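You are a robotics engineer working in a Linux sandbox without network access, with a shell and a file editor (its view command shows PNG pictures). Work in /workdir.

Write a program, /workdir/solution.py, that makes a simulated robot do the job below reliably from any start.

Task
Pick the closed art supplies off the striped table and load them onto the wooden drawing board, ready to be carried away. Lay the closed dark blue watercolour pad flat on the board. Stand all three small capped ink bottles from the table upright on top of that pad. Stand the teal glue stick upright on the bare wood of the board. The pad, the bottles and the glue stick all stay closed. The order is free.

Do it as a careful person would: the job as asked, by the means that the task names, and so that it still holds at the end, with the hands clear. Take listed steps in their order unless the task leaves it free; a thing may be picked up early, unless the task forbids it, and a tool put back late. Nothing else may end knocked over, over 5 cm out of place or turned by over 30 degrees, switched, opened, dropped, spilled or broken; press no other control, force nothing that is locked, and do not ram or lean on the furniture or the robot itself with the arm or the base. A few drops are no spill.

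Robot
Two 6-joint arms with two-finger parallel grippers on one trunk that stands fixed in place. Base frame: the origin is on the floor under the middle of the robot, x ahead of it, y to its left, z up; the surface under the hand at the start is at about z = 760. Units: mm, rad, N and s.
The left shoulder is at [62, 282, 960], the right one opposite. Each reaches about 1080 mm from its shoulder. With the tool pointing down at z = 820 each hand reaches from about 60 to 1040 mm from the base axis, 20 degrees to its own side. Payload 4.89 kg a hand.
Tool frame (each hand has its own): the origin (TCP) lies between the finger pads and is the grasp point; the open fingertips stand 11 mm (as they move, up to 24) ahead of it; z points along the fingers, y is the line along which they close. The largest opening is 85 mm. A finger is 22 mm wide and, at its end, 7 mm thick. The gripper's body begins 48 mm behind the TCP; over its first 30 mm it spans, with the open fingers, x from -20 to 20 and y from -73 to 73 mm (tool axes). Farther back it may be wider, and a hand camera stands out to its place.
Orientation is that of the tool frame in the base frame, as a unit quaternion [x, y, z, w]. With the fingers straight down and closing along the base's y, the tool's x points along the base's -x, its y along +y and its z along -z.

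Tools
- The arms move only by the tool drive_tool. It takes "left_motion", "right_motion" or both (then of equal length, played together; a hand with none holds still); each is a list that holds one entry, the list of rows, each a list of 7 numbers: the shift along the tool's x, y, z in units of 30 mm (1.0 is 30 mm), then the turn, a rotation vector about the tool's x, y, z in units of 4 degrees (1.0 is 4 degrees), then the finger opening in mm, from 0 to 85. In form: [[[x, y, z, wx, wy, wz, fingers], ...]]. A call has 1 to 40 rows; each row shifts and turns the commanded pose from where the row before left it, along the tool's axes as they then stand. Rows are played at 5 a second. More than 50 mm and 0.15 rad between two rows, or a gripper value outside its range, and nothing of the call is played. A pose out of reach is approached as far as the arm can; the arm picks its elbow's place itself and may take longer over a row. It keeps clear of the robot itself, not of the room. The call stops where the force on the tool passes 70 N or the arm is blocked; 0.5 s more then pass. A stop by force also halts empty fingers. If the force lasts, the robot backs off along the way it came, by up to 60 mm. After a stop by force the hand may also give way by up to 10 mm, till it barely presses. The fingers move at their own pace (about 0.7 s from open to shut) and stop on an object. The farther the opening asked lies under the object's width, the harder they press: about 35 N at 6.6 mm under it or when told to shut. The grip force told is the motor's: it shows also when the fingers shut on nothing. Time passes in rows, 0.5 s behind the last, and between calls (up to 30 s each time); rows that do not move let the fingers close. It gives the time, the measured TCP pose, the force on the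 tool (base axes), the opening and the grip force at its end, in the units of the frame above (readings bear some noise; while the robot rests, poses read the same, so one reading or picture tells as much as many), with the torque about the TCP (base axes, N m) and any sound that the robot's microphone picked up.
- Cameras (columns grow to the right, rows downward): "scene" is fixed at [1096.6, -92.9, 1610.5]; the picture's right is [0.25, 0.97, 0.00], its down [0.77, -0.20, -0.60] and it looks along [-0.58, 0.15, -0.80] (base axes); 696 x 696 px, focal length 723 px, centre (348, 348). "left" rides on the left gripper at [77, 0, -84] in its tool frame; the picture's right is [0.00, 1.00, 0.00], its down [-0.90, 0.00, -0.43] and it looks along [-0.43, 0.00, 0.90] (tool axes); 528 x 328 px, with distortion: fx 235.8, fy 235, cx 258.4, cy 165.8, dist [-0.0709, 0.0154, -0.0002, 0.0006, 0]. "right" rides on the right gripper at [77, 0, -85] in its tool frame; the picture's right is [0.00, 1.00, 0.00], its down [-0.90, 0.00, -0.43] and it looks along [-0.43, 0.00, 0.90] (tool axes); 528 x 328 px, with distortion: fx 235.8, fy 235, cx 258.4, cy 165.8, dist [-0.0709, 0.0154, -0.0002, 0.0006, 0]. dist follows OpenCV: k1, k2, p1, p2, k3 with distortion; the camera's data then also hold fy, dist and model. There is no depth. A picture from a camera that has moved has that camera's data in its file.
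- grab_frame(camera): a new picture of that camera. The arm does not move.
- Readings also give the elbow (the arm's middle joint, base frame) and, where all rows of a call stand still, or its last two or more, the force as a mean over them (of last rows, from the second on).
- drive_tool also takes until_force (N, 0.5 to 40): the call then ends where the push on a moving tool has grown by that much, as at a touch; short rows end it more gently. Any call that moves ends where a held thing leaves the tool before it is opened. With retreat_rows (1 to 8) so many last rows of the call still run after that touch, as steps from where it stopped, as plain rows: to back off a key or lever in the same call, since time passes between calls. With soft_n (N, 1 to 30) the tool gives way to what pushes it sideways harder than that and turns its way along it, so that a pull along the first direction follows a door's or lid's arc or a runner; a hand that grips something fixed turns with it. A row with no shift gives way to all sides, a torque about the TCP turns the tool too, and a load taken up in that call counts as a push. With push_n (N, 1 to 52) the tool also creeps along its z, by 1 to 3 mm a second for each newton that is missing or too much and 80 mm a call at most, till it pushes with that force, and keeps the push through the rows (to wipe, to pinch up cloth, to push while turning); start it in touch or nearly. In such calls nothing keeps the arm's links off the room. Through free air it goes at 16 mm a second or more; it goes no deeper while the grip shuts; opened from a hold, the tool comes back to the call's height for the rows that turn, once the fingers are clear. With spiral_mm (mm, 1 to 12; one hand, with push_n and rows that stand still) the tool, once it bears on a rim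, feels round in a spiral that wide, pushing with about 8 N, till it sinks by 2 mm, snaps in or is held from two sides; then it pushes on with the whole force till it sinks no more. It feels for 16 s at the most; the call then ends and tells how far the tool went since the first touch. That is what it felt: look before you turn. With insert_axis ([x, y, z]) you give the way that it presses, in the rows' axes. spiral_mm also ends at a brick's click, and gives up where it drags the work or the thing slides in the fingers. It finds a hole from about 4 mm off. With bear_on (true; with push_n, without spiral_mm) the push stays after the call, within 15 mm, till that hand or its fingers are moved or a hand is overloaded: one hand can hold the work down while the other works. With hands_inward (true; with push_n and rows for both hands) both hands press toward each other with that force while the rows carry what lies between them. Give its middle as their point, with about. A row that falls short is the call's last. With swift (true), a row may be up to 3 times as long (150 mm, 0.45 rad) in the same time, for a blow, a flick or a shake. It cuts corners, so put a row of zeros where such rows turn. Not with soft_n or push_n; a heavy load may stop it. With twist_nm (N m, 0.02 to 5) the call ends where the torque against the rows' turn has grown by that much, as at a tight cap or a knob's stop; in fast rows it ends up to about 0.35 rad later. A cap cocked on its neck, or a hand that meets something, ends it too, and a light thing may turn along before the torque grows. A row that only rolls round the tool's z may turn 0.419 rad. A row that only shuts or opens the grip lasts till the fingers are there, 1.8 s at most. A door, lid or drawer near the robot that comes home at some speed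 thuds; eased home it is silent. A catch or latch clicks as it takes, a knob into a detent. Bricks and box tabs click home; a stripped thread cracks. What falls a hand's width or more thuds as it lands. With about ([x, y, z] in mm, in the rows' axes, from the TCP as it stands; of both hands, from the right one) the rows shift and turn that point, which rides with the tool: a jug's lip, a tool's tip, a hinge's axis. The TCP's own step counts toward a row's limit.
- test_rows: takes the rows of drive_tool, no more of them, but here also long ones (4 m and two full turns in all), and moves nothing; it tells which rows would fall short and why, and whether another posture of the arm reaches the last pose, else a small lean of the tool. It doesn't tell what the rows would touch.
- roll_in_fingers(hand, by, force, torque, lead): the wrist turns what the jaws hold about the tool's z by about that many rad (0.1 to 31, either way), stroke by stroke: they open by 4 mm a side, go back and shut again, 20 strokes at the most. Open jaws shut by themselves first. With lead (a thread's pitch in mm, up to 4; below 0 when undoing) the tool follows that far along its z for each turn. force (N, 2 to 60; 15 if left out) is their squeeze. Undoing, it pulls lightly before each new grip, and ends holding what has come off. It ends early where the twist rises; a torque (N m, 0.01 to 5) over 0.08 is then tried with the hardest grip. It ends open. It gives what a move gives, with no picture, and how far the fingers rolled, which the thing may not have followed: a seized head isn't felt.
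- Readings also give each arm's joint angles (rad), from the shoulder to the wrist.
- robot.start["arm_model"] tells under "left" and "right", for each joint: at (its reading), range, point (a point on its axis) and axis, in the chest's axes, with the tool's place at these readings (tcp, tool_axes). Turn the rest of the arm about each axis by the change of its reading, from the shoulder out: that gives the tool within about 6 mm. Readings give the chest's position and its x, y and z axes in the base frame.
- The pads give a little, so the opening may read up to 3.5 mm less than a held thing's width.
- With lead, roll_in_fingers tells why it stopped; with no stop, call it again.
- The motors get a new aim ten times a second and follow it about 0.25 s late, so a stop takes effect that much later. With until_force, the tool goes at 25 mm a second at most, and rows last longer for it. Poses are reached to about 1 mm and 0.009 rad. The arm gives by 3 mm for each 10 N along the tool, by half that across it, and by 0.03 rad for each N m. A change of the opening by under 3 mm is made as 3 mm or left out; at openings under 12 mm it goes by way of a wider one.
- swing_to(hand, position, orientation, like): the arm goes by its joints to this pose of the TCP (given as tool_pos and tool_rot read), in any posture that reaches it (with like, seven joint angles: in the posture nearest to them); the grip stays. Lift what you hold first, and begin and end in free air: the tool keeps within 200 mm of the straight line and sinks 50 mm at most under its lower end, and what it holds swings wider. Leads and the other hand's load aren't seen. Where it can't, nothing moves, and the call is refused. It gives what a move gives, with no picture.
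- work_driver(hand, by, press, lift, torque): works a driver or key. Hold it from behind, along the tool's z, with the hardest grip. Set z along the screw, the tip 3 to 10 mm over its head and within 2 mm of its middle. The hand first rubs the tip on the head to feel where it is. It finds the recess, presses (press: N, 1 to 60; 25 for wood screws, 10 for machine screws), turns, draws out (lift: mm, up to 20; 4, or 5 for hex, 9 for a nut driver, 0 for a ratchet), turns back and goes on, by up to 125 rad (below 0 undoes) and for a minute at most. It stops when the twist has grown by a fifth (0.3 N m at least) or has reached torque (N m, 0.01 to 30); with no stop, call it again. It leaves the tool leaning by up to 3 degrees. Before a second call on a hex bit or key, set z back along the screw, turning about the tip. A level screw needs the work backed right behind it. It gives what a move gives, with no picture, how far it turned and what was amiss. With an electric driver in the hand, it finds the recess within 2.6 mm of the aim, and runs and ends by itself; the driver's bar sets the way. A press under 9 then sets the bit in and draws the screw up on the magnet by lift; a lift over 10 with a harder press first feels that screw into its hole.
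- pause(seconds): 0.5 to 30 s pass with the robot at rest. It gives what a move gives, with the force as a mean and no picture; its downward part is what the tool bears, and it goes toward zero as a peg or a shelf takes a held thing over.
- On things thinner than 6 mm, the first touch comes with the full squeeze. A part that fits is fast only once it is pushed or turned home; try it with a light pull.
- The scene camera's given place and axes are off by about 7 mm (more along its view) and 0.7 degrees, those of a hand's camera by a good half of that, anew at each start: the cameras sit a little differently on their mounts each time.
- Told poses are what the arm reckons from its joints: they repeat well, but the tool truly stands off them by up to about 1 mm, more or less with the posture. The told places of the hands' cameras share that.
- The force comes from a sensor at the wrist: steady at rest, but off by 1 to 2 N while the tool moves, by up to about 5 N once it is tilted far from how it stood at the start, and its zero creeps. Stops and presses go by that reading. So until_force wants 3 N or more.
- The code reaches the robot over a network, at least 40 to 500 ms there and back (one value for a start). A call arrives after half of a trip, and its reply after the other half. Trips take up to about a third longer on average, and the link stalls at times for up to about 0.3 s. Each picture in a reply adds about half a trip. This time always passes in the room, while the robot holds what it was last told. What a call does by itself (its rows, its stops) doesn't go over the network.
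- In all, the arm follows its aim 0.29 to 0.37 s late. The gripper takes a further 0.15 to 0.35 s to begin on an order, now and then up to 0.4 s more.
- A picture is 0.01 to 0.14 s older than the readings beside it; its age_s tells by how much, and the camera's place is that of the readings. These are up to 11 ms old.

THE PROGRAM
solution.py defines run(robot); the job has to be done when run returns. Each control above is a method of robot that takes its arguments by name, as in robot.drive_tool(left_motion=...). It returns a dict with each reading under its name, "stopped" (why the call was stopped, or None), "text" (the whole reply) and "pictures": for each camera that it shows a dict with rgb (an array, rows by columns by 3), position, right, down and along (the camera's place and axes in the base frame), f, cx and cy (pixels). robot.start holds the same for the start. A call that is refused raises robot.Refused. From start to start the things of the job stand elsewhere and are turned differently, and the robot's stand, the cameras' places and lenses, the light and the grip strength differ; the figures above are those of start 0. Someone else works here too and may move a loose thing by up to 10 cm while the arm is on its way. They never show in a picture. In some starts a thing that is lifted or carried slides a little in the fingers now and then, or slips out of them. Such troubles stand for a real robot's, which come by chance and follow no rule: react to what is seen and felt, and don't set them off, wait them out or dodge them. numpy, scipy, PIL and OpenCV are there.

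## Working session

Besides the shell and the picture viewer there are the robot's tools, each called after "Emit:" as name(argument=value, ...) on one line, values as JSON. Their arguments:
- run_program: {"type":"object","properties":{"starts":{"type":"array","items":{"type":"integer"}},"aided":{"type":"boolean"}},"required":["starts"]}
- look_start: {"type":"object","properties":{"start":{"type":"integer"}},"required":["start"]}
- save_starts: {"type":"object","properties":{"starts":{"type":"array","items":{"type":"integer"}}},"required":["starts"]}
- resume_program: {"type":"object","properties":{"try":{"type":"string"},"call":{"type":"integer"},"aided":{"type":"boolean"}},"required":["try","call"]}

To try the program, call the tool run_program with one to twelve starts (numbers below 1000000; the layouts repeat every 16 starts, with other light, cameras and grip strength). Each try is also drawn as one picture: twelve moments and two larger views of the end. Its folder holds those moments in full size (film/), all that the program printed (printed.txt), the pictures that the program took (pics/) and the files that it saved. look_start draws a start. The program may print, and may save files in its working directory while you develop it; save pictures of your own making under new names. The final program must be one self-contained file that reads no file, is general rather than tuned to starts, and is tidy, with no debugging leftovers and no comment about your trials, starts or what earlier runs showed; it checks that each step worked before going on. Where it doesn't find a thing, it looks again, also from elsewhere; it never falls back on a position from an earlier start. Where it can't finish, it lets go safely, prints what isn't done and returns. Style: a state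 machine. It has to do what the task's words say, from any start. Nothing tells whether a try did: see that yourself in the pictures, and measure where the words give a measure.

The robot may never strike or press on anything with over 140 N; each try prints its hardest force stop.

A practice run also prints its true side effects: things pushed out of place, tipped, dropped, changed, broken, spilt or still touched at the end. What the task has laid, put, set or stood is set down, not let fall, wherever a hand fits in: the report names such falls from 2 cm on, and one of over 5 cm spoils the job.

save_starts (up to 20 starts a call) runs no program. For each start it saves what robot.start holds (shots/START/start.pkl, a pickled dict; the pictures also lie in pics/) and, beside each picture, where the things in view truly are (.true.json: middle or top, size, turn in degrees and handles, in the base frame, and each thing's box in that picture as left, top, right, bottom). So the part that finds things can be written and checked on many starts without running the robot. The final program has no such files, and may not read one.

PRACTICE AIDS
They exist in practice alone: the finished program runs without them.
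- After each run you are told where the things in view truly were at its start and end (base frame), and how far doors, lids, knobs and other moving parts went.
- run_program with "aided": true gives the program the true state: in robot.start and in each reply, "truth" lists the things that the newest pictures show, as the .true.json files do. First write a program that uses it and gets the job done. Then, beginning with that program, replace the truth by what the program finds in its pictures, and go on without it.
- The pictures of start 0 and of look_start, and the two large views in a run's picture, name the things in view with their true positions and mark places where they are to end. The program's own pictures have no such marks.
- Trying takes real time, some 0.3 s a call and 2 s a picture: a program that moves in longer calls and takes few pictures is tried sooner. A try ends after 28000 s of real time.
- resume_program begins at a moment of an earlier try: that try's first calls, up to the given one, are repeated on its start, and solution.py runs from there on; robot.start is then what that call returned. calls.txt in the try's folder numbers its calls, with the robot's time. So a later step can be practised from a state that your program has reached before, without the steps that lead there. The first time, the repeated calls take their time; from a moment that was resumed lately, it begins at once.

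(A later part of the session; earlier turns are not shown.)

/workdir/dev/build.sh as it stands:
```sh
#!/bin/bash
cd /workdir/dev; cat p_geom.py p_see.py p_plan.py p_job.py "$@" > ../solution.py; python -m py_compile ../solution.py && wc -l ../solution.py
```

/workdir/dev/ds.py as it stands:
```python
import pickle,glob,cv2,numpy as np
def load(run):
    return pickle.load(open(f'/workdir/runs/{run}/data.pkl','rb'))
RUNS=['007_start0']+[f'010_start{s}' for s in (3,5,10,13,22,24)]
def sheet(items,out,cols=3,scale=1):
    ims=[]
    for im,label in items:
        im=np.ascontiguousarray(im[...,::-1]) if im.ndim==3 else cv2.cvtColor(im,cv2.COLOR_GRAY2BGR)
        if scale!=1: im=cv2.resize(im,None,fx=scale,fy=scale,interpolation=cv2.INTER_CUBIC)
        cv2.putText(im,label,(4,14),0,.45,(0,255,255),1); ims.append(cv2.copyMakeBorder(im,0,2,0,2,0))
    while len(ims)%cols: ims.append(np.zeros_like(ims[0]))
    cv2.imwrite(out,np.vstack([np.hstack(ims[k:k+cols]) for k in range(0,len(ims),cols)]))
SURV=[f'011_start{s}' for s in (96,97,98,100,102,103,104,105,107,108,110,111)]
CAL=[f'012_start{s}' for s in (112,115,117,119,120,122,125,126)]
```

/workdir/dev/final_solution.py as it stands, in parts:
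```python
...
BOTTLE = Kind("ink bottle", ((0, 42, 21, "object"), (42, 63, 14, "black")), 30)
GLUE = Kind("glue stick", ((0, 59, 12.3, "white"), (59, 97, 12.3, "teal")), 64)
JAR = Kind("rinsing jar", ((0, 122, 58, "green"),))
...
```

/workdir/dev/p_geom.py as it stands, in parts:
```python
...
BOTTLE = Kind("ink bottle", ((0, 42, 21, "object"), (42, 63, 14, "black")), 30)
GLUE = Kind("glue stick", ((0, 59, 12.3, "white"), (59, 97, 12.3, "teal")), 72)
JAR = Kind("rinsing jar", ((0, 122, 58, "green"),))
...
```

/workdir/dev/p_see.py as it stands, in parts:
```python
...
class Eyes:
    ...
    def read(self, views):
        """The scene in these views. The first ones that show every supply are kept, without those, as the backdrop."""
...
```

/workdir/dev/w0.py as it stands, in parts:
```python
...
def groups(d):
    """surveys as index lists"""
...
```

```bash
cd /workdir/dev; (timeout 560 python t_plan2.py lie 96 | tail -8 | cut -c1-200) & (timeout 560 python t_plan2.py move 64 | tail -4 | cut -c1-200); wait
```

```text
2 True pad ax104>90 j72 g14 f0 z24 0.0s | i l l0 z48 0.3s | g l l0 z48 0.2s ('ink bottle', array([ 746., -232.,  792.]), 0)
3 True pad ax8>57 j72 g14 f0 z45 0.1s | i l l0 z48 0.3s | g l l35 z48 0.1s ('ink bottle', array([ 707., -258.,  792.]), 0)
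4 True pad ax66>95 j72 g14 f0 z24 0.0s | i l l0 z48 0.3s | g l l15 z48 0.1s ('glue stick', array([967., 174., 808.]), 0)
move bad 0 of 64 parks 6
0 True i PARK r l-44 z48 0.1s | i l l0 z48 0.3s | g l l0 z48 0.2s ('ink bottle', array([ 560., -217.,  781.]), -34)
1 True i PARK r l35 z48 0.1s | i l l0 z48 0.4s | g l l0 z48 0.3s ('ink bottle', array([546., 123., 787.]), -142)
2 True i PARK l l-44 z48 0.1s | i l l0 z48 0.3s | g l l0 z48 0.2s ('ink bottle', array([635., 186., 787.]), 13)
3 True i PARK r l35 z48b 0.1s | i l l0 z48 0.3s | g l l35 z48 0.1s ('ink bottle', array([649., 229., 800.]), -143)
4 True i PARK r l35 z48 0.1s | i l l0 z48 0.3s | g l l15 z48 0.1s ('ink bottle', array([ 555., -189.,  781.]), -91)
3 False i l l0 z48 0.4s | i r l0 z48 0.3s | STUCK ('glue stick', array([1030.,  170.,  772.]), -68)
10 False i l l0 z48 0.3s | i l l0 z48 0.3s | STUCK ('glue stick', array([1046.,  197.,  772.]), -74)
lie bad 2 of 96 parks 94
```

Emit:
resume_program(try="025_start420002", call=93, aided=true)

```text
start 420002: the program ran to its end; ended at 279 s after 57 calls; force stops 0; side effects: none; picture: runs/029_start420002/film.png
truly, at the start (base frame, mm): small watercolour block middle [547.0, -52.0, 765.0], turned 104.0 degrees; drawing board middle [581.0, 289.0, 763.0], turned 0.0 degrees; red ink bottle middle [570.0, -210.0, 791.0], turned -90.0 degrees; green ink bottle middle [680.0, -250.0, 791.0], turned -90.0 degrees; blue ink bottle middle [700.0, 50.0, 791.0], turned -90.0 degrees; glue stick middle [852.0, 463.0, 808.0], turned 36.0 degrees; lid middle [570.0, -210.0, 818.0], turned -90.0 degrees; lid middle [680.0, -250.0, 818.0], turned -90.0 degrees; lid middle [700.0, 50.0, 818.0], turned -90.0 degrees; small watercolour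 block cover middle [548.0, -52.0, 772.0], turned to -0.0 degrees (shut 0.0, open 180.0); mixing dish middle [795.0, -360.0, 767.0], turned -87.0 degrees; mixing flap middle [840.0, -165.0, 772.0], turned to 180.0 degrees (shut 0.0, open 180.0); paper towel middle [820.0, -95.0, 760.0], its own corners [[767.0, -14.0, 761.0], [740.0, -151.0, 760.0], [873.0, -177.0, 760.0], [899.0, -39.0, 761.0]], 0% lying open; flower painting middle [893.0, 80.0, 761.0], its own corners [[814.0, 162.0, 762.0], [825.0, -7.0, 763.0], [970.0, 0.0, 762.0], [964.0, 165.0, 762.0]], 0% lying open
truly, at the end (base frame, mm): small watercolour block middle [581.0, 289.0, 771.0], turned 90.0 degrees; drawing board middle [581.0, 289.0, 763.0], turned 0.0 degrees; red ink bottle middle [612.0, 287.0, 809.0], turned -66.0 degrees; green ink bottle middle [557.0, 235.0, 809.0], turned -51.0 degrees; blue ink bottle middle [557.0, 339.0, 809.0], turned -65.0 degrees; glue stick middle [722.0, 385.0, 814.0], turned 34.0 degrees; lid middle [557.0, 339.0, 836.0], turned -65.0 degrees; lid middle [557.0, 235.0, 836.0], turned -51.0 degrees; lid middle [612.0, 287.0, 836.0], turned -66.0 degrees; small watercolour block cover middle [582.0, 289.0, 778.0], turned to -0.0 degrees (shut 0.0, open 180.0)
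truly, parts that move: small watercolour block cover turns from 0 (shut) to 180 (open) degrees: -0 at the start, -0 to -0 on the way, -0 at the end; mixing flap turns from 0 (shut) to 180 (open) degrees: 180 at the start, 180 to 180 on the way, 180 at the end; brush drawer slides from 0 (shut) to 300 (open) mm: 0 at the start, 0 to 0 on the way, 0 at the end
Done.
```

```bash
cd /workdir; cut -c1-200 runs/029_start420002/log.txt; cd dev; git status 2>/dev/null | head -1; sed -i 's/"teal")), 72)/"teal")), 64)/' p_geom.py; timeout 500 python t_plan2.py lie 96 | tail -4 | cut -c1-200; sed -i 's/"teal")), 64)/"teal")), 72)/' p_geom.py
```

```text
CALIBRATE t=199 ([582, 288, 766], 90) ([582, 290, 760], 0) i[613, 288, 810] i[680, -250, 792] i[557, 341, 810] g[853, 464, 808] [0.71 0.66 0.66 0.22] [0.74 0.21]
  mounts [ 1.2  1.7  0.8 -0.6  0.   0.1] [ 3.8 -0.6 -4.1  0.1  0.1  0. ] [[-0.05, 0.0, 105.24], [0.05, 0.0, 99.89]]
PLAN right i[680, -250, 792] h/l 183 0 -> [556.6 236.  778.5] 223 0 z 838
    round REACH 0.80 [1. 2.]
    round REACH 0.81 [1. 2.]
  GRIP > CARRY w 42.2 gf 19.6 
    slab CARRY blue 0.94 [-2.  2.] 0.0
  CARRY > SET_DOWN w 41.5 gf 19.2 
  SET_DOWN > LEAVE w 41.5 gf 19.4 dz 27.7
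SURVEY t=240 ([582, 288, 766], 90) ([582, 290, 760], 0) i[612, 288, 810] i[557, 237, 810] i[557, 341, 810] g[853, 464, 808] [0.76 0.75 0.67] [0.73]
PLAN left g[853, 464, 808] h/l 193 0 -> [722.  384.5 766. ] 189 0 z 880
    round REACH 0.82 [-1.  0.]
    round REACH 0.88 [-2.  0.]
  GRIP > CARRY w 24.5 gf 19.3 
    slab CARRY board 0.87 [-1.  0.] 0.5
  CARRY > SET_DOWN w 24.5 gf 19.9 
  SET_DOWN > LEAVE w 24.5 gf 18.5 dz 3.5
SURVEY t=277 ([582, 288, 766], 90) ([582, 290, 760], 0) i[612, 288, 810] i[557, 237, 810] i[557, 341, 810] g[723, 386, 814] [0.76 0.75 0.67] [0.64]
4 True i PARK r l35 z48 0.1s | i l l0 z48 0.3s | g l l15 z48 0.1s ('ink bottle', array([ 555., -189.,  781.]), -91)
3 False i l l0 z48 0.3s | i r l0 z48 0.3s | STUCK ('glue stick', array([1030.,  170.,  772.]), -68)
10 False i l l0 z48 0.4s | i l l0 z48 0.3s | STUCK ('glue stick', array([1046.,  197.,  772.]), -74)
lie bad 2 of 96 parks 94
```

```bash
cd /workdir/dev; ./build.sh p_dbg.py p_inj.py
```

```text
1331 ../solution.py
```

Emit:
run_program(starts=[611,612,613,615,618,620,622,640], aided=true)

```text
start 611: the program ran to its end; ended at 355 s after 204 calls; force stops 0; side effects: none; picture: runs/030_start611/film.png
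truly, at the start (base frame, mm): small watercolour block middle [583.0, -77.0, 765.0], turned 8.0 degrees; drawing board middle [651.0, 273.0, 763.0], turned -123.0 degrees; red ink bottle middle [620.0, -260.0, 791.0], turned -90.0 degrees; green ink bottle middle [730.0, -300.0, 791.0], turned -90.0 degrees; blue ink bottle middle [750.0, 0.0, 791.0], turned -90.0 degrees; glue stick middle [1040.0, 153.0, 808.0], turned -104.0 degrees; lid middle [620.0, -260.0, 818.0], turned -90.0 degrees; small watercolour block cover middle [583.0, -79.0, 772.0], turned to -0.0 degrees (shut 0.0, open 180.0); lid middle [730.0, -300.0, 818.0], turned -90.0 degrees; lid middle [750.0, 0.0, 818.0], turned -90.0 degrees; paper towel middle [870.0, -145.0, 760.0], its own corners [[817.0, -64.0, 761.0], [790.0, -201.0, 760.0], [923.0, -227.0, 760.0], [949.0, -89.0, 761.0]], 0% lying open; mixing flap middle [890.0, -215.0, 772.0], turned to 180.0 degrees (shut 0.0, open 180.0)
truly, at the end (base frame, mm): small watercolour block middle [617.0, 220.0, 771.0], turned 57.0 degrees; drawing board middle [651.0, 273.0, 763.0], turned -123.0 degrees; red ink bottle middle [640.0, 204.0, 809.0], turned -122.0 degrees; green ink bottle middle [566.0, 187.0, 809.0], turned -48.0 degrees; blue ink bottle middle [626.0, 277.0, 809.0], turned -69.0 degrees; glue stick middle [807.0, 340.0, 814.0], turned -102.0 degrees; lid middle [626.0, 277.0, 836.0], turned -69.0 degrees; lid middle [566.0, 187.0, 836.0], turned -48.0 degrees; lid middle [640.0, 204.0, 836.0], turned -122.0 degrees; small watercolour block cover middle [618.0, 220.0, 778.0], turned to -0.0 degrees (shut 0.0, open 180.0)
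truly, parts that move: small watercolour block cover turns from 0 (shut) to 180 (open) degrees: -0 at the start, -0 to -0 on the way, -0 at the end; mixing flap turns from 0 (shut) to 180 (open) degrees: 180 at the start, 180 to 180 on the way, 180 at the end; brush drawer slides from 0 (shut) to 300 (open) mm: 0 at the start, 0 to 0 on the way, 0 at the end; tube drawer slides from 0 (shut) to 300 (open) mm: 0 at the start, 0 to 0 on the way, 0 at the end
Done.

start 612: the program ran to its end; ended at 433 s after 236 calls; force stops 0; side effects: none; picture: runs/030_start612/film.png
truly, at the start (base frame, mm): small watercolour block middle [537.0, -45.0, 765.0], turned -114.0 degrees; drawing board middle [734.0, 279.0, 763.0], turned -175.0 degrees; red ink bottle middle [570.0, -260.0, 791.0], turned -90.0 degrees; green ink bottle middle [680.0, -300.0, 791.0], turned -90.0 degrees; blue ink bottle middle [700.0, 0.0, 791.0], turned -90.0 degrees; glue stick middle [955.0, 204.0, 808.0], turned -16.0 degrees; lid middle [570.0, -260.0, 818.0], turned -90.0 degrees; lid middle [680.0, -300.0, 818.0], turned -90.0 degrees; small watercolour block cover middle [536.0, -45.0, 772.0], turned to -0.0 degrees (shut 0.0, open 180.0); lid middle [700.0, 0.0, 818.0], turned -90.0 degrees; paper towel middle [820.0, -145.0, 760.0], its own corners [[767.0, -64.0, 761.0], [740.0, -201.0, 760.0], [873.0, -227.0, 760.0], [899.0, -89.0, 761.0]], 0% lying open; mixing flap middle [840.0, -215.0, 772.0], turned to 180.0 degrees (shut 0.0, open 180.0)
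truly, at the end (base frame, mm): small watercolour block middle [639.0, 242.0, 771.0], turned -88.0 degrees; drawing board middle [734.0, 279.0, 763.0], turned -175.0 degrees; red ink bottle middle [613.0, 187.0, 809.0], turned 137.0 degrees; green ink bottle middle [660.0, 241.0, 809.0], turned -110.0 degrees; blue ink bottle middle [609.0, 292.0, 809.0], turned -67.0 degrees; glue stick middle [808.0, 222.0, 814.0], turned 155.0 degrees; lid middle [609.0, 292.0, 836.0], turned -67.0 degrees; lid middle [660.0, 241.0, 836.0], turned -110.0 degrees; lid middle [613.0, 187.0, 836.0], turned 137.0 degrees; small watercolour block cover middle [637.0, 242.0, 778.0], turned to -0.0 degrees (shut 0.0, open 180.0)
truly, parts that move: small watercolour block cover turns from 0 (shut) to 180 (open) degrees: -0 at the start, -0 to -0 on the way, -0 at the end; mixing flap turns from 0 (shut) to 180 (open) degrees: 180 at the start, 180 to 180 on the way, 180 at the end; brush drawer slides from 0 (shut) to 300 (open) mm: 0 at the start, 0 to 0 on the way, 0 at the end; tube drawer slides from 0 (shut) to 300 (open) mm: 0 at the start, 0 to 0 on the way, 0 at the end
Done.

start 613: the program ran to its end; ended at 412 s after 242 calls; force stops 0; side effects: none; picture: runs/030_start613/film.png
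truly, at the start (base frame, mm): small watercolour block middle [557.0, -174.0, 765.0], turned 162.0 degrees; drawing board middle [625.0, 144.0, 763.0], turned 177.0 degrees; red ink bottle middle [570.0, -310.0, 791.0], turned -90.0 degrees; green ink bottle middle [680.0, -350.0, 791.0], turned -90.0 degrees; blue ink bottle middle [700.0, -50.0, 791.0], turned -90.0 degrees; glue stick middle [1031.0, 75.0, 808.0], turned -75.0 degrees; lid middle [570.0, -310.0, 818.0], turned -90.0 degrees; lid middle [680.0, -350.0, 818.0], turned -90.0 degrees; small watercolour block cover middle [557.0, -173.0, 772.0], turned to -0.0 degrees (shut 0.0, open 180.0); lid middle [700.0, -50.0, 818.0], turned -90.0 degrees; mixing dish middle [795.0, -460.0, 767.0], turned -87.0 degrees; mixing flap middle [840.0, -265.0, 772.0], turned to 180.0 degrees (shut 0.0, open 180.0)
truly, at the end (base frame, mm): small watercolour block middle [582.0, 146.0, 771.0], turned 88.0 degrees; drawing board middle [625.0, 144.0, 763.0], turned 178.0 degrees; red ink bottle middle [609.0, 143.0, 809.0], turned 147.0 degrees; green ink bottle middle [551.0, 93.0, 809.0], turned -48.0 degrees; blue ink bottle middle [558.0, 197.0, 809.0], turned -68.0 degrees; glue stick middle [725.0, 77.0, 814.0], turned 82.0 degrees; lid middle [558.0, 197.0, 836.0], turned -68.0 degrees; lid middle [609.0, 143.0, 836.0], turned 147.0 degrees; lid middle [551.0, 93.0, 836.0], turned -48.0 degrees; small watercolour block cover middle [583.0, 145.0, 778.0], turned to -0.0 degrees (shut 0.0, open 180.0)
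truly, parts that move: small watercolour block cover turns from 0 (shut) to 180 (open) degrees: -0 at the start, -0 to -0 on the way, -0 at the end; mixing flap turns from 0 (shut) to 180 (open) degrees: 180 at the start, 180 to 180 on the way, 180 at the end; brush drawer slides from 0 (shut) to 300 (open) mm: 0 at the start, 0 to 0 on the way, 0 at the end; tube drawer slides from 0 (shut) to 300 (open) mm: 0 at the start, 0 to 0 on the way, 0 at the end
Done.

start 615: the program ran to its end; ended at 410 s after 248 calls; force stops 0; side effects: glue stick tipped; picture: runs/030_start615/film.png
truly, at the start (base frame, mm): small watercolour block middle [507.0, -18.0, 765.0], turned 179.0 degrees; drawing board middle [550.0, 266.0, 763.0], turned -172.0 degrees; red ink bottle middle [520.0, -260.0, 791.0], turned -90.0 degrees; green ink bottle middle [630.0, -300.0, 791.0], turned -90.0 degrees; blue ink bottle middle [650.0, 0.0, 791.0], turned -90.0 degrees; glue stick middle [1012.0, 150.0, 808.0], turned 19.0 degrees; lid middle [630.0, -300.0, 818.0], turned -90.0 degrees; lid middle [520.0, -260.0, 818.0], turned -90.0 degrees; lid middle [650.0, 0.0, 818.0], turned -90.0 degrees; mixing flap middle [790.0, -215.0, 772.0], turned to 180.0 degrees (shut 0.0, open 180.0); mixing dish middle [745.0, -410.0, 767.0], turned -87.0 degrees; paper towel middle [770.0, -145.0, 760.0], its own corners [[717.0, -64.0, 761.0], [690.0, -201.0, 760.0], [823.0, -227.0, 760.0], [849.0, -89.0, 761.0]], 0% lying open; pearl green pan middle [860.0, -253.0, 767.0], turned -90.0 degrees; pearl blue pan middle [860.0, -237.0, 767.0], turned -90.0 degrees; silver pan middle [860.0, -221.0, 767.0], turned -90.0 degrees; bright gold pan middle [861.0, -205.0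, 767.0], turned -90.0 degrees
truly, at the end (base frame, mm): small watercolour block middle [551.0, 265.0, 771.0], turned -82.0 degrees; drawing board middle [550.0, 266.0, 763.0], turned -172.0 degrees; red ink bottle middle [523.0, 258.0, 809.0], turned -49.0 degrees; green ink bottle middle [583.0, 216.0, 809.0], turned -107.0 degrees; blue ink bottle middle [566.0, 318.0, 809.0], turned -11.0 degrees; glue stick middle [994.0, 82.0, 772.0], turned -113.0 degrees; lid middle [583.0, 216.0, 836.0], turned -107.0 degrees; lid middle [523.0, 258.0, 836.0], turned -49.0 degrees; lid middle [566.0, 318.0, 836.0], turned -11.0 degrees; mixing dish middle [745.0, -410.0, 767.0], turned -87.0 degrees; small watercolour block cover middle [549.0, 265.0, 778.0], turned to -0.0 degrees (shut 0.0, open 180.0); flower painting middle [843.0, 30.0, 761.0], its own corners [[764.0, 112.0, 762.0], [775.0, -57.0, 763.0], [920.0, -50.0, 762.0], [914.0, 115.0, 762.0]], 0% lying open; sponge middle [890.0, -400.0, 776.0]; mixing flap middle [790.0, -215.0, 772.0], turned to 180.0 degrees (shut 0.0, open 180.0); mint pan middle [882.0, -301.0, 767.0], turned -90.0 degrees; pearl green pan middle [860.0, -253.0, 767.0], turned -90.0 degrees
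truly, parts that move: mixing flap turns from 0 (shut) to 180 (open) degrees: 180 at the start, 180 to 180 on the way, 180 at the end; small watercolour block cover turns from 0 (shut) to 180 (open) degrees: -0 at the start, -0 to -0 on the way, -0 at the end; brush drawer slides from 0 (shut) to 300 (open) mm: 0 at the start, 0 to 0 on the way, 0 at the end; water mister trigger turns from 0 (shut) to 20 (open) degrees: -0 at the start, -0 to -0 on the way, -0 at the end
Not done: 1 x glue stick not standing in place

start 618: the program ran to its end; ended at 453 s after 229 calls; force stops 0; side effects: glue stick tipped; picture: runs/030_start618/film.png
truly, at the start (base frame, mm): small watercolour block middle [561.0, -68.0, 765.0], turned -9.0 degrees; drawing board middle [581.0, 389.0, 763.0], turned 93.0 degrees; red ink bottle middle [570.0, -260.0, 791.0], turned -90.0 degrees; green ink bottle middle [680.0, -300.0, 791.0], turned -90.0 degrees; blue ink bottle middle [700.0, 0.0, 791.0], turned -90.0 degrees; glue stick middle [1068.0, 211.0, 808.0], turned -47.0 degrees; lid middle [570.0, -260.0, 818.0], turned -90.0 degrees; lid middle [680.0, -300.0, 818.0], turned -90.0 degrees; small watercolour block cover middle [561.0, -70.0, 772.0], turned to -0.0 degrees (shut 0.0, open 180.0); lid middle [700.0, 0.0, 818.0], turned -90.0 degrees; paper towel middle [820.0, -145.0, 760.0], its own corners [[767.0, -64.0, 761.0], [740.0, -201.0, 760.0], [873.0, -227.0, 760.0], [899.0, -89.0, 761.0]], 0% lying open; mixing flap middle [840.0, -215.0, 772.0], turned to 180.0 degrees (shut 0.0, open 180.0); mixing dish middle [795.0, -410.0, 767.0], turned -87.0 degrees; pearl pink pan middle [911.0, -173.0, 767.0], turned -90.0 degrees; deep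 gold pan middle [911.0, -157.0, 767.0], turned -90.0 degrees; pale gold pan middle [911.0, -189.0, 767.0], turned -90.0 degrees
truly, at the end (base frame, mm): small watercolour block middle [583.0, 327.0, 771.0], turned 93.0 degrees; drawing board middle [581.0, 389.0, 763.0], turned 93.0 degrees; red ink bottle middle [611.0, 329.0, 809.0], turned -138.0 degrees; green ink bottle middle [564.0, 275.0, 809.0], turned -44.0 degrees; blue ink bottle middle [557.0, 377.0, 809.0], turned -57.0 degrees; glue stick middle [1078.0, 268.0, 773.0], turned -78.0 degrees; lid middle [564.0, 275.0, 836.0], turned -44.0 degrees; lid middle [611.0, 329.0, 836.0], turned -138.0 degrees; mixing dish middle [795.0, -410.0, 767.0], turned -87.0 degrees; lid middle [557.0, 377.0, 836.0], turned -57.0 degrees; measuring jug middle [795.0, -640.0, 832.0], turned -98.0 degrees; small watercolour block cover middle [585.0, 327.0, 778.0], turned to -0.0 degrees (shut 0.0, open 180.0); flower painting middle [893.0, 30.0, 761.0], its own corners [[814.0, 112.0, 762.0], [825.0, -57.0, 763.0], [970.0, -50.0, 762.0], [964.0, 115.0, 762.0]], 0% lying open; mixing flap middle [840.0, -215.0, 772.0], turned to 180.0 degrees (shut 0.0, open 180.0); sponge middle [940.0, -400.0, 776.0]; mint pan middle [932.0, -301.0, 767.0], turned -90.0 degrees
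truly, parts that move: small watercolour block cover turns from 0 (shut) to 180 (open) degrees: -0 at the start, -0 to -0 on the way, -0 at the end; mixing flap turns from 0 (shut) to 180 (open) degrees: 180 at the start, 180 to 180 on the way, 180 at the end; brush drawer slides from 0 (shut) to 300 (open) mm: 0 at the start, 0 to 0 on the way, 0 at the end; tube drawer slides from 0 (shut) to 300 (open) mm: 0 at the start, 0 to 0 on the way, 0 at the end; water mister trigger turns from 0 (shut) to 20 (open) degrees: -0 at the start, -0 to -0 on the way, -0 at the end
Not done: 1 x glue stick not standing in place

start 620: the program ran to its end; ended at 519 s after 312 calls; force stops 0; side effects: none; picture: runs/030_start620/film.png
truly, at the start (base frame, mm): small watercolour block middle [592.0, -99.0, 765.0], turned -91.0 degrees; drawing board middle [608.0, 329.0, 763.0], turned 179.0 degrees; red ink bottle middle [570.0, -260.0, 791.0], turned -90.0 degrees; green ink bottle middle [680.0, -300.0, 791.0], turned -90.0 degrees; blue ink bottle middle [700.0, 0.0, 791.0], turned -90.0 degrees; glue stick middle [900.0, 133.0, 808.0], turned -6.0 degrees; lid middle [680.0, -300.0, 818.0], turned -90.0 degrees; lid middle [570.0, -260.0, 818.0], turned -90.0 degrees; small watercolour block cover middle [590.0, -99.0, 772.0], turned to -0.0 degrees (shut 0.0, open 180.0); mixing flap middle [840.0, -215.0, 772.0], turned to 180.0 degrees (shut 0.0, open 180.0); lid middle [700.0, 0.0, 818.0], turned -90.0 degrees; mixing dish middle [795.0, -410.0, 767.0], turned -87.0 degrees; paper towel middle [820.0, -145.0, 760.0], its own corners [[767.0, -64.0, 761.0], [740.0, -201.0, 760.0], [873.0, -227.0, 760.0], [899.0, -89.0, 761.0]], 0%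 lying open; pearl green pan middle [910.0, -253.0, 767.0], turned -90.0 degrees; pearl blue pan middle [910.0, -237.0, 767.0], turned -90.0 degrees; silver pan middle [910.0, -221.0, 767.0], turned -90.0 degrees
truly, at the end (base frame, mm): small watercolour block middle [601.0, 361.0, 771.0], turned -84.0 degrees; drawing board middle [601.0, 362.0, 763.0], turned -174.0 degrees; red ink bottle middle [621.0, 363.0, 809.0], turned 143.0 degrees; green ink bottle middle [574.0, 303.0, 809.0], turned -30.0 degrees; blue ink bottle middle [567.0, 408.0, 809.0], turned -49.0 degrees; glue stick middle [750.0, 281.0, 814.0], turned 25.0 degrees; lid middle [567.0, 408.0, 836.0], turned -49.0 degrees; lid middle [574.0, 303.0, 836.0], turned -30.0 degrees; lid middle [621.0, 363.0, 836.0], turned 143.0 degrees; small watercolour block cover middle [600.0, 361.0, 778.0], turned to -0.0 degrees (shut 0.0, open 180.0)
truly, parts that move: small watercolour block cover turns from 0 (shut) to 180 (open) degrees: -0 at the start, -0 to -0 on the way, -0 at the end; mixing flap turns from 0 (shut) to 180 (open) degrees: 180 at the start, 180 to 180 on the way, 180 at the end; tube drawer slides from 0 (shut) to 300 (open) mm: 0 at the start, 0 to 0 on the way, 0 at the end
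Done.

start 622: the program ran to its end; ended at 777 s after 370 calls; force stops 0; side effects: none; picture: runs/030_start622/film.png
truly, at the start (base frame, mm): small watercolour block middle [540.0, -46.0, 765.0], turned -41.0 degrees; drawing board middle [632.0, 322.0, 763.0], turned -171.0 degrees; red ink bottle middle [570.0, -260.0, 791.0], turned -90.0 degrees; green ink bottle middle [680.0, -300.0, 791.0], turned -90.0 degrees; blue ink bottle middle [700.0, 0.0, 791.0], turned -90.0 degrees; glue stick middle [976.0, 273.0, 808.0], turned -23.0 degrees; lid middle [570.0, -260.0, 818.0], turned -90.0 degrees; lid middle [680.0, -300.0, 818.0], turned -90.0 degrees; small watercolour block cover middle [539.0, -47.0, 772.0], turned to -0.0 degrees (shut 0.0, open 180.0); lid middle [700.0, 0.0, 818.0], turned -90.0 degrees; blank sheet middle [825.0, 590.0, 760.0], its own corners [[745.0, 667.0, 761.0], [756.0, 502.0, 761.0], [906.0, 513.0, 761.0], [894.0, 677.0, 761.0]], 0% lying open; mixing dish middle [795.0, -410.0, 767.0], turned -87.0 degrees; mixing flap middle [840.0, -215.0, 772.0], turned to 180.0 degrees (shut 0.0, open 180.0); paper towel middle [820.0, -145.0, 760.0], its own corners [[767.0, -64.0, 761.0], [740.0, -201.0, 760.0], [873.0, -227.0, 760.0], [899.0, -89.0, 761.0]], 0% lying open
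truly, at the end (base frame, mm): small watercolour block middle [591.0, 319.0, 771.0], turned -80.0 degrees; drawing board middle [632.0, 322.0, 763.0], turned -171.0 degrees; red ink bottle middle [614.0, 324.0, 809.0], turned -37.0 degrees; green ink bottle middle [574.0, 263.0, 809.0], turned -40.0 degrees; blue ink bottle middle [556.0, 367.0, 809.0], turned -59.0 degrees; glue stick middle [746.0, 276.0, 814.0], turned -149.0 degrees; lid middle [556.0, 367.0, 836.0], turned -59.0 degrees; lid middle [614.0, 324.0, 836.0], turned -37.0 degrees; lid middle [574.0, 263.0, 836.0], turned -40.0 degrees; small watercolour block cover middle [589.0, 318.0, 778.0], turned to -0.0 degrees (shut 0.0, open 180.0)
truly, parts that move: small watercolour block cover turns from 0 (shut) to 180 (open) degrees: -0 at the start, -0 to -0 on the way, -0 at the end; mixing flap turns from 0 (shut) to 180 (open) degrees: 180 at the start, 180 to 180 on the way, 180 at the end; brush drawer slides from 0 (shut) to 300 (open) mm: 0 at the start, 0 to 0 on the way, 0 at the end; tube drawer slides from 0 (shut) to 300 (open) mm: 0 at the start, 0 to 0 on the way, 0 at the end
Done.

start 640: the program ran to its end; ended at 414 s after 242 calls; force stops 0; side effects: none; picture: runs/030_start640/film.png
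truly, at the start (base frame, mm): small watercolour block middle [515.0, -100.0, 765.0], turned 0.0 degrees; drawing board middle [655.0, 258.0, 763.0], turned 85.0 degrees; red ink bottle middle [570.0, -260.0, 791.0], turned -90.0 degrees; green ink bottle middle [680.0, -300.0, 791.0], turned -90.0 degrees; blue ink bottle middle [700.0, 0.0, 791.0], turned -90.0 degrees; glue stick middle [849.0, 287.0, 808.0], turned 36.0 degrees; lid middle [680.0, -300.0, 818.0], turned -90.0 degrees; lid middle [570.0, -260.0, 818.0], turned -90.0 degrees; mixing dish middle [795.0, -410.0, 767.0], turned -87.0 degrees; small watercolour block cover middle [515.0, -102.0, 772.0], turned to -0.0 degrees (shut 0.0, open 180.0); mixing flap middle [840.0, -215.0, 772.0], turned to 180.0 degrees (shut 0.0, open 180.0); lid middle [700.0, 0.0, 818.0], turned -90.0 degrees; paper towel middle [820.0, -145.0, 760.0], its own corners [[767.0, -64.0, 761.0], [740.0, -201.0, 760.0], [873.0, -227.0, 760.0], [899.0, -89.0, 761.0]], 0% lying open; pearl green pan middle [910.0, -253.0, 767.0], turned -90.0 degrees; pearl blue pan middle [910.0, -237.0, 767.0], turned -90.0 degrees; silver pan middle [910.0, -221.0, 767.0], turned -90.0 degrees
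truly, at the end (base frame, mm): small watercolour block middle [649.0, 195.0, 771.0], turned 85.0 degrees; drawing board middle [655.0, 258.0, 763.0], turned 85.0 degrees; red ink bottle middle [676.0, 192.0, 809.0], turned -16.0 degrees; green ink bottle middle [620.0, 144.0, 809.0], turned -49.0 degrees; blue ink bottle middle [629.0, 246.0, 809.0], turned -73.0 degrees; glue stick middle [663.0, 362.0, 814.0], turned 115.0 degrees; lid middle [629.0, 246.0, 836.0], turned -73.0 degrees; lid middle [676.0, 192.0, 836.0], turned -16.0 degrees; lid middle [620.0, 144.0, 836.0], turned -49.0 degrees; small watercolour block cover middle [650.0, 195.0, 778.0], turned to -0.0 degrees (shut 0.0, open 180.0)
truly, parts that move: small watercolour block cover turns from 0 (shut) to 180 (open) degrees: -0 at the start, -0 to -0 on the way, -0 at the end; mixing flap turns from 0 (shut) to 180 (open) degrees: 180 at the start, 180 to 180 on the way, 180 at the end; brush drawer slides from 0 (shut) to 300 (open) mm: 0 at the start, 0 to 0 on the way, 0 at the end; tube drawer slides from 0 (shut) to 300 (open) mm: 0 at the start, 0 to 0 on the way, 0 at the end
Done.
```

```bash
cd /workdir/runs; for s in 615 618; do echo == $s; grep -A40 "INJECT drop glue" 030_start$s/log.txt | cut -c1-230; done; echo == 620; grep -v "round\|slab" 030_start620/log.txt | cut -c1-170 | head -24; echo == 622; grep -v "round\|slab\|GRIP >\|CARRY >" 030_start622/log.txt | cut -c1-190
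```

```text
== 615
  INJECT drop glue stick row 1 of 14 [925.1 159.8 880.4]
  CARRY > LEAVE w 35.9 gf 0.1 
SURVEY t=341 ([549, 264, 766], 99) ([550, 266, 760], 8) i[582, 216, 810] i[525, 258, 810] i[566, 318, 810] g[996, 80, 772]L-22 [0.73 0.64 0.63 0.20] [0.63L 0.18]
SURVEY t=363 ([550, 264, 766], 98) ([550, 265, 760], 8) i[524, 258, 810] i[582, 216, 810] i[567, 318, 810] g[996, 81, 772]L-22 [0.62 0.62 0.62 0.19] [0.63L 0.03]
SURVEY t=385 ([550, 264, 766], 98) ([550, 266, 760], 8) i[524, 258, 810] i[583, 216, 810] i[567, 318, 810] g[996, 82, 772]L-19 [0.63 0.62 0.61 0.15] [0.61L 0.04]
SURVEY t=409 ([550, 264, 766], 98) ([550, 266, 760], 8) i[524, 258, 810] i[582, 216, 810] i[567, 318, 810] g[996, 82, 772]L-19 [0.63 0.63 0.62 0.09] [0.57L 0.03]
== 618
  INJECT drop glue stick row 2 of 22 [970.4 276.  880.7]
  CARRY > LEAVE w 35.1 gf 0.0 
SURVEY t=368 ([584, 326, 766], 92) ([580, 389, 760], 93) i[611, 329, 810] i[564, 275, 810] i[557, 377, 810] g[1080, 269, 772]L14 [0.71 0.66 0.60 0.05] [0.67L]
SURVEY t=395 ([584, 326, 766], 92) ([580, 388, 760], 93) i[611, 329, 810] i[564, 275, 810] i[557, 377, 810] g[1080, 269, 772]L14 [0.68 0.65 0.60 0.38] [0.70L]
SURVEY t=423 ([584, 326, 766], 93) ([580, 388, 760], 93) i[611, 329, 810] i[564, 275, 810] i[558, 377, 810] g[1080, 269, 772]L11 [0.68 0.64 0.60] [0.70L]
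SURVEY t=452 ([584, 326, 766], 93) ([580, 388, 760], 93) i[611, 329, 810] i[564, 275, 810] i[557, 377, 810] g[1080, 269, 772]L14 [0.68 0.64 0.60 0.41] [0.70L 0.03]
== 620
CALIBRATE t=18 ([590, -98, 760], 89) ([606, 328, 760], -1) i[699, -1, 792] i[680, -301, 792] i[569, -260, 792] g[900, 132, 808] [0.76 0.64 0.62 0.24] [0.75 0.20]
  mounts [ 0.2  2.9  5.7 -0.2  0.3 -0.1] [ 0.7  1.2 -0.3  0.4 -0.  -0. ] [[0.01, -0.0, 97.17], [0.05, 0.0, 92.9]]
PLAN pad [590.5 -97.5 760. ] 89 j 72 g 14 slant 0.0 z 784.0 -> [606.5 328.5 766. ] 89
  GRIP_PAD > CARRY_PAD gap 203.7 [ 0.8 18.4  3.5] [  0.7 -16.1   0.4]
  INJECT pad 27 of 45
  CARRY_PAD > LEAVE_PAD gap 208.8 [ 0.9  0.1 -0.6] [-0.7  0.  -0.2]
SURVEY t=63 ([598, 162, 760], 89) ([606, 329, 760], -1) i[699, 0, 792] i[572, -260, 792] i[680, -301, 792] g[900, 133, 808] [0.73 0.65 0.60 0.08] [0.73]
PLAN pad [598.  161.5 763. ] 89 j 72 g 14 slant 3.0 z 784.0 -> [606.5 329.  766. ] 89
  GRIP_PAD > CARRY_PAD gap 203.4 [ 0.3 17.1  0.4] [ -1.6 -16.2   1.9]
  CARRY_PAD > LAY_PAD gap 203.5 [ 0.2 15.6  0.4] [ -0.4 -15.8  -1.4]
  LAY_PAD > LEAVE_PAD gap 203.5 [-0.4 18.2 -0.3] [ -1.6 -18.    7.3]
SURVEY t=104 ([606, 328, 766], 89) ([606, 328, 760], -1) i[699, 0, 792] i[571, -261, 792] i[680, -301, 792] g[900, 133, 808] [0.73 0.66 0.59] [0.73]
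PLAN left i[699, 0, 792] h/l 157 0 -> [580.  379.8 778.5] 190 0 z 838
  GRIP > CARRY w 42.2 gf 20.1 
  CARRY > SET_DOWN w 42.2 gf 20.1 
  SET_DOWN > LEAVE w 42.2 gf 20.4 dz -1.0
SURVEY t=138 ([606, 327, 766], 89) ([606, 328, 760], -1) i[579, 380, 810] i[571, -260, 792] i[680, -301, 792] g[900, 133, 808] [0.68 0.64 0.59] [0.72]
PLAN left i[571, -260, 792] h/l 136 0 -> [631.5 326.7 778.5] 154 0 z 838
  GRIP > CARRY w 41.4 gf 20.0 
  INJECT drop ink bottle row 19 of 24 [624.4 277.5 838. ]
  CARRY > LEAVE w 53.6 gf 0.1 
SURVEY t=171 ([606, 327, 766], 89) ([606, 329, 760], -1) i[579, 380, 810] i[680, -302, 792] i[535, 39, 781]L165 g[900, 133, 808] [0.67 0.61 0.53L 0.07] [0.74]
PLAN left i[535, 39, 781]L165 h/l 166 35 -> [560. 110. 760.] 161 -55 z 834
  GRIP > CARRY w 41.4 gf 20.8 
== 622
CALIBRATE t=23 ([538, -46, 760], 139) ([632, 322, 760], 9) i[699, 0, 792] i[678, -302, 792] i[568, -261, 792] g[976, 274, 808] [0.76 0.68 0.66 0.32] [0.77 0.21]
  mounts [ 1.4 -3.1 -3.3 -0.1  0.4  0.1] [ 3.8  0.2 -9.2  0.5  0.   0. ] [[-0.06, -0.02, 82.92], [0.04, -0.01, 117.58]]
PLAN pad [538. -46. 760.] 139 j 72 g 14 slant 0.0 z 784.0 -> [589.5 315.2 766. ] 99
  GRIP_PAD > CARRY_PAD gap 204.2 [-13.5  10.5   4.8] [ 11.6 -10.3  -0.7]
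  INJECT pad 27 of 39
  CARRY_PAD > LEAVE_PAD gap 210.4 [-0.7 -0.4  0.7] [-0.7  0.3 -0.4]
SURVEY t=76 ([534, 212, 766], 111) ([632, 322, 760], 9) i[700, 0, 792] i[569, -261, 792] i[678, -302, 792] g[977, 274, 808] [0.74 0.69 0.67 0.30] [0.76]
PLAN pad [533.5 212.  763. ] 111 j 72 g 14 slant 3.0 z 784.0 -> [589.  315.3 766. ] 99
  GRIP_PAD > CARRY_PAD gap 204.5 [-6.3 19.1  0.4] [  6.7 -19.    1.7]
  CARRY_PAD > LAY_PAD gap 204.8 [-3.2 18.6  0.3] [  2.6 -18.6  -2. ]
  LAY_PAD > LEAVE_PAD gap 204.9 [-3.5 20.1 -0.5] [  1.1 -19.    8.6]
SURVEY t=126 ([590, 318, 766], 99) ([632, 322, 760], 9) i[699, -1, 792] i[569, -261, 792] i[678, -302, 792] g[976, 274, 808] [0.74 0.69 0.67 0.31] [0.76]
PLAN left i[699, -1, 792] h/l 157 0 -> [555.8 364.9 778.5] 189 0 z 838
  SET_DOWN > LEAVE w 41.4 gf 29.2 dz -0.3
SURVEY t=169 ([590, 314, 766], 99) ([632, 322, 760], 9) i[569, -261, 792] i[678, -302, 792] i[557, 365, 810] g[977, 274, 808] [0.69 0.67 0.61 0.23] [0.76]
PLAN left i[569, -261, 792] h/l 136 0 -> [615.7 318.5 778.5] 168 0 z 838
  INJECT drop ink bottle row 4 of 24 [582.9 -92.  837.7]
SURVEY t=208 ([590, 317, 766], 99) ([632, 322, 760], 9) i[553, -114, 781]L142 i[678, -302, 792] i[558, 365, 810] g[977, 274, 808] [0.72L 0.68 0.60 0.30] [0.76]
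PLAN left i[553, -114, 781]L142 h/l 143 35 -> [590. -50. 760.] 209 -55 z 834
  SET_DOWN > LEAVE w 41.4 gf 25.8 dz 3.6
SURVEY t=254 ([590, 315, 766], 99) ([632, 322, 760], 9) i[589, -50, 792] i[678, -302, 792] i[558, 365, 810] g[976, 274, 808] [0.78 0.67 0.61 0.30] [0.76]
PLAN left i[589, -50, 792] h/l 149 0 -> [615.7 319.  778.5] 168 0 z 838
    STOP CARRY 273.5 stopped in row 6 (left hand): the held thing left the tool; the commanded pose is now the measured one
SURVEY t=290 ([590, 318, 766], 99) ([632, 322, 760], 9) i[611, 66, 792] i[678, -302, 792] i[558, 366, 810] g[977, 274, 808] [0.69 0.67 0.61 0.29] [0.76]
PLAN left i[611, 66, 792] h/l 159 0 -> [615.2 321.6 778.5] 169 0 z 838
  SET_DOWN > LEAVE w 41.1 gf 23.1 dz -0.7
SURVEY t=332 ([590, 315, 766], 99) ([632, 322, 760], 9) i[615, 322, 810] i[678, -302, 792] i[557, 366, 810] g[977, 274, 808] [0.72 0.67 0.61 0.28] [0.76]
PLAN right i[678, -302, 792] h/l 179 0 -> [571.8 259.6 778.5] 224 0 z 838
  SET_DOWN > LEAVE w 41.4 gf 28.8 dz 0.3
SURVEY t=377 ([590, 314, 766], 99) ([632, 322, 760], 9) i[574, 262, 810] i[615, 322, 810] i[558, 365, 810] g[977, 274, 808] [0.74 0.70 0.61 0.04] [0.76]
PLAN left g[977, 274, 808] h/l 179 15 -> [784.6 249.9 766. ] 177 15 z 880
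  INJECT drop glue stick row 7 of 8 [784.4 249.7 879.9]
SURVEY t=416 ([590, 315, 766], 99) ([632, 322, 760], 9) i[574, 262, 810] i[615, 322, 810] i[558, 365, 810] g[704, 253, 778]L180 [0.75 0.70 0.61 0.21] [0.58L 0.25]
PLAN left g[704, 253, 778]L180 h/l 180 0 -> [673.8 -20.9 772.3] 155 0 z 833
  SET_DOWN > LEAVE w 24.4 gf 23.1 dz -0.3
SURVEY t=459 ([588, 317, 766], 100) ([632, 322, 760], 9) i[574, 264, 810] i[614, 324, 810] i[556, 367, 810] g[630, 0, 772]L154 [0.75 0.70 0.61 0.28] [0.79L 0.10]
PLAN left g[630, 0, 772]L154 h/l 154 35 -> [630. -70. 760.] 225 -55 z 835
    STOP CARRY 478.2 stopped in row 7 (left hand): the held thing left the tool; the commanded pose is now the measured one
SURVEY t=495 ([588, 320, 766], 100) ([632, 322, 760], 9) i[574, 264, 810] i[614, 324, 810] i[556, 367, 810] g[634, -11, 772]L171 [0.75 0.70 0.60 0.31] [0.80L 0.11]
PLAN left g[634, -11, 772]L171 h/l 171 35 -> [630. -80. 760.] 224 -55 z 835
    STOP CARRY 514.7 stopped in row 10 (left hand): the held thing left the tool; the commanded pose is now the measured one
SURVEY t=531 ([588, 320, 766], 100) ([632, 322, 760], 9) i[573, 264, 810] i[614, 325, 810] i[556, 367, 810] g[638, -36, 772]L-168 [0.74 0.70 0.60 0.30] [0.79L 0.13]
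PLAN right g[638, -36, 772]L-168 h/l 191 35 -> [ 660. -100.  760.] 152 -55 z 835
  SET_DOWN > LEAVE w 24.4 gf 28.5 dz 2.2
SURVEY t=574 ([588, 317, 766], 100) ([632, 322, 760], 9) i[574, 264, 810] i[614, 324, 810] i[556, 367, 810] g[657, -98, 808] [0.75 0.70 0.61 0.28] [0.72]
PLAN left g[657, -98, 808] h/l 149 0 -> [745.1 275.8 766. ] 179 0 z 880
    STOP CARRY 595.8 stopped in row 16 (left hand): the held thing left the tool; the commanded pose is now the measured one
SURVEY t=612 ([588, 319, 766], 100) ([632, 322, 760], 9) i[573, 264, 810] i[614, 324, 810] i[556, 367, 810] g[739, 262, 778]L88 [0.74 0.70 0.61 0.04] [0.72L 0.28]
PLAN left g[739, 262, 778]L88 h/l 269 -35 -> [750. 150. 760.] 184 55 z 835
    STOP CARRY 631.6 stopped in row 4 (left hand): the held thing left the tool; the commanded pose is now the measured one
SURVEY t=649 ([588, 320, 766], 100) ([632, 322, 760], 9) i[573, 264, 810] i[614, 325, 810] i[556, 367, 810] g[733, 258, 778]L85 [0.74 0.70 0.60 0.22] [0.71L 0.28]
PLAN left g[733, 258, 778]L85 h/l 266 -35 -> [730. 150. 760.] 169 55 z 835
    STOP CARRY 667.1 stopped in row 4 (left hand): the held thing left the tool; the commanded pose is now the measured one
SURVEY t=686 ([588, 320, 766], 100) ([632, 322, 760], 9) i[574, 264, 810] i[614, 324, 810] i[556, 367, 810] g[744, 252, 778]L82 [0.75 0.70 0.61 0.22] [0.70L 0.28]
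PLAN left g[744, 252, 778]L82 h/l 263 -35 -> [730. 150. 760.] 169 55 z 835
  SET_DOWN > LEAVE w 24.8 gf 28.9 dz 1.0
SURVEY t=733 ([588, 317, 766], 100) ([632, 322, 760], 9) i[573, 264, 810] i[614, 324, 810] i[556, 367, 810] g[729, 151, 808] [0.74 0.71 0.62 0.22] [0.73]
PLAN left g[729, 151, 808] h/l 169 0 -> [745.2 276.  766. ] 179 0 z 880
  SET_DOWN > LEAVE w 24.8 gf 26.3 dz 0.0
SURVEY t=775 ([588, 320, 766], 100) ([632, 322, 760], 9) i[574, 264, 810] i[614, 324, 810] i[556, 367, 810] g[746, 277, 814] [0.75 0.71 0.61 0.27] [0.69]
```

```bash
cd /workdir/dev; cat > w11.py <<'EOF'
exec(open('w0.py').read())
items=[]
for run in ('030_start615','030_start618'):
    d=load(run); G=groups(d)[-1]
    for i in (G[2],G[3],G[6]): items.append((d[i]['pic']['rgb'],f'{run} {i}'))
sheet(items,'/workdir/pics/t.png')
EOF
python w11.py
```

```text
(no output)
```

View /workdir/pics/t.png

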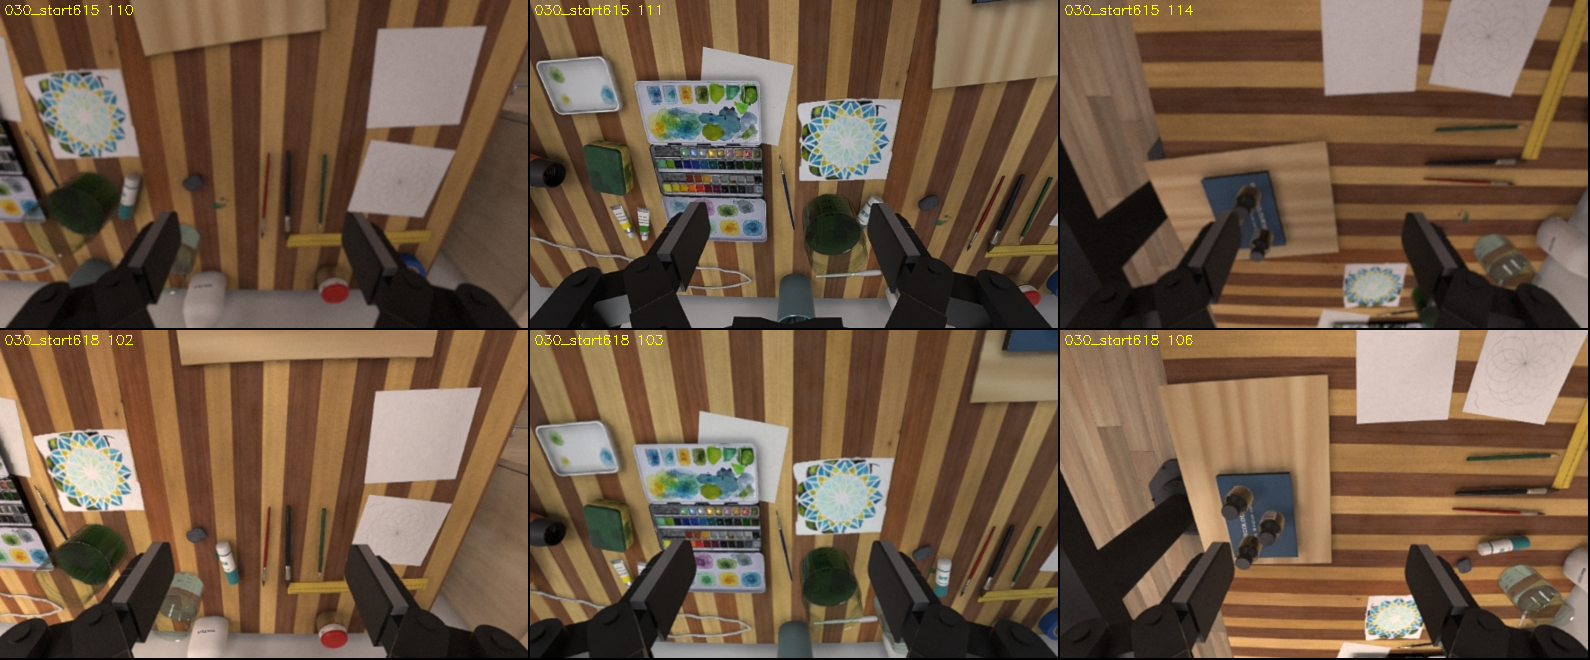

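```bash
cd /workdir; awk '$2>430 && $2<482' runs/030_start622/calls.txt | tr '\n' ';'; sed -n 1,45p dev/t_plan.py
```

```text
206 430.8 s drive_tool;207 432.7 s drive_tool;208 436.2 s drive_tool;209 441.6 s drive_tool;210 443.4 s drive_tool;211 445.5 s drive_tool;212 447.1 s drive_tool;213 451.2 s drive_tool;214 451.6 s grab_frame;215 452.2 s grab_frame;216 454.6 s drive_tool;217 454.9 s grab_frame;218 455.6 s grab_frame;219 459.3 s drive_tool;220 459.6 s grab_frame;221 460.2 s grab_frame;222 466.8 s drive_tool;223 467.2 s grab_frame;224 471.5 s drive_tool;225 474.0 s drive_tool;226 476.1 s drive_tool;227 478.2 s drive_tool;228 480.1 s drive_tool;import sys,json,time
exec(open('/workdir/dev/p_geom.py').read()+open('/workdir/dev/p_see.py').read()+open('/workdir/dev/p_plan.py').read())
np.set_printoptions(precision=0,suppress=True)
def layout(s):
    T={}
    for c in ['scene','right','left']:
        for t in json.load(open(f'/workdir/shots/{s}/pics/000_{c}.true.json'))['things']: T[t['name']]=t
    off=np.array(T['blue ink bottle']['centre'])-[700,0,791]
    pad=Slab(flat(T['small watercolour block']['centre'],760),T['small watercolour block']['yaw']*DEG,PAD_SIZE)
    board=Slab(flat(T['drawing board']['centre'],760),T['drawing board']['yaw']*DEG,BOARD_SIZE)
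    bs=[Round(BOTTLE,flat(T[c+' ink bottle']['centre'],760)) for c in('blue','red','green')]
    glue=Round(GLUE,flat(T['glue stick']['centre'],760))
    jars=[Round(JAR,off+[1045,11,760]),Round(JAR,off+[915,-380,760])]
    bare=[off+[x,y,760] for x in range(490,760,30) for y in range(-520,700,30)]+[off+[x,y,760] for x in range(760,940,30) for y in range(150,480,30)]
    return Scene(board,pad,bs+[glue],jars,bare),Round(Kind('j',((0,110,42,''),)),off+[1150,170,760])
def play(sc,glass,verbose=True):
    out=[]
    for n in range(12):
        if not sc.undone(): return True,out
        t0=time.time(); p=next(filter(None,next_moves(sc,[])),None); dt=time.time()-t0
        if not p: return False,out+['STUCK']
        if isinstance(p,PadMove):
            out.append(f'pad ax{p.start.axis/DEG:.0f}>{p.end.axis/DEG:.0f} j{p.start.jaws} g{p.gap} f{p.start.centre[2]-760:.0f} z{p.way[0].centre[2]-760:.0f} {dt:.1f}s'); sc.pad=p.end.pad
        else:
            h=p.held(p.release)
            gl=min(pose_clearance(p.hand,q,jaws_for(h.kind),[glass]) for q in (p.grip,approach(p.grip,30),approach(p.grip)))
            z=p.way[0].pos[2]-p.grip.pos[2]+p.thing.floor-760; bow=apart(p.way[0].pos,p.way[1].pos)+apart(p.way[1].pos,p.way[2].pos)-apart(p.way[0].pos,p.way[2].pos)
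            p.thing.foot,p.thing.axis=h.foot,h.axis
            out.append(f"{h.kind.name[0]}{'' if sc.is_placed(p.thing) else ' PARK' if h.upright else ' LAY'} {p.hand[0]} l{p.grip.lean/DEG:.0f} z{z:.0f}{'b' if bow>1 else ''}{f' glass{gl:.0f}' if gl<40 else ''} {dt:.1f}s")
    return False,out
if __name__=='__main__':
  for s in range(16):
    sc,g=layout(s); ok,o=play(sc,g); print(s,ok,' | '.join(o))
```

```bash
cd /workdir/dev; sed -i 's/"teal")), 72)/"teal")), 64)/' p_geom.py; ./build.sh p_dbg.py; sed -i 's/"teal")), 64)/"teal")), 72)/' p_geom.py; grep -n '"teal")), ' ../solution.py p_geom.py
```

```text
1299 ../solution.py
../solution.py:146:GLUE = Kind("glue stick", ((0, 59, 12.3, "white"), (59, 97, 12.3, "teal")), 64)
p_geom.py:146:GLUE = Kind("glue stick", ((0, 59, 12.3, "white"), (59, 97, 12.3, "teal")), 72)
```

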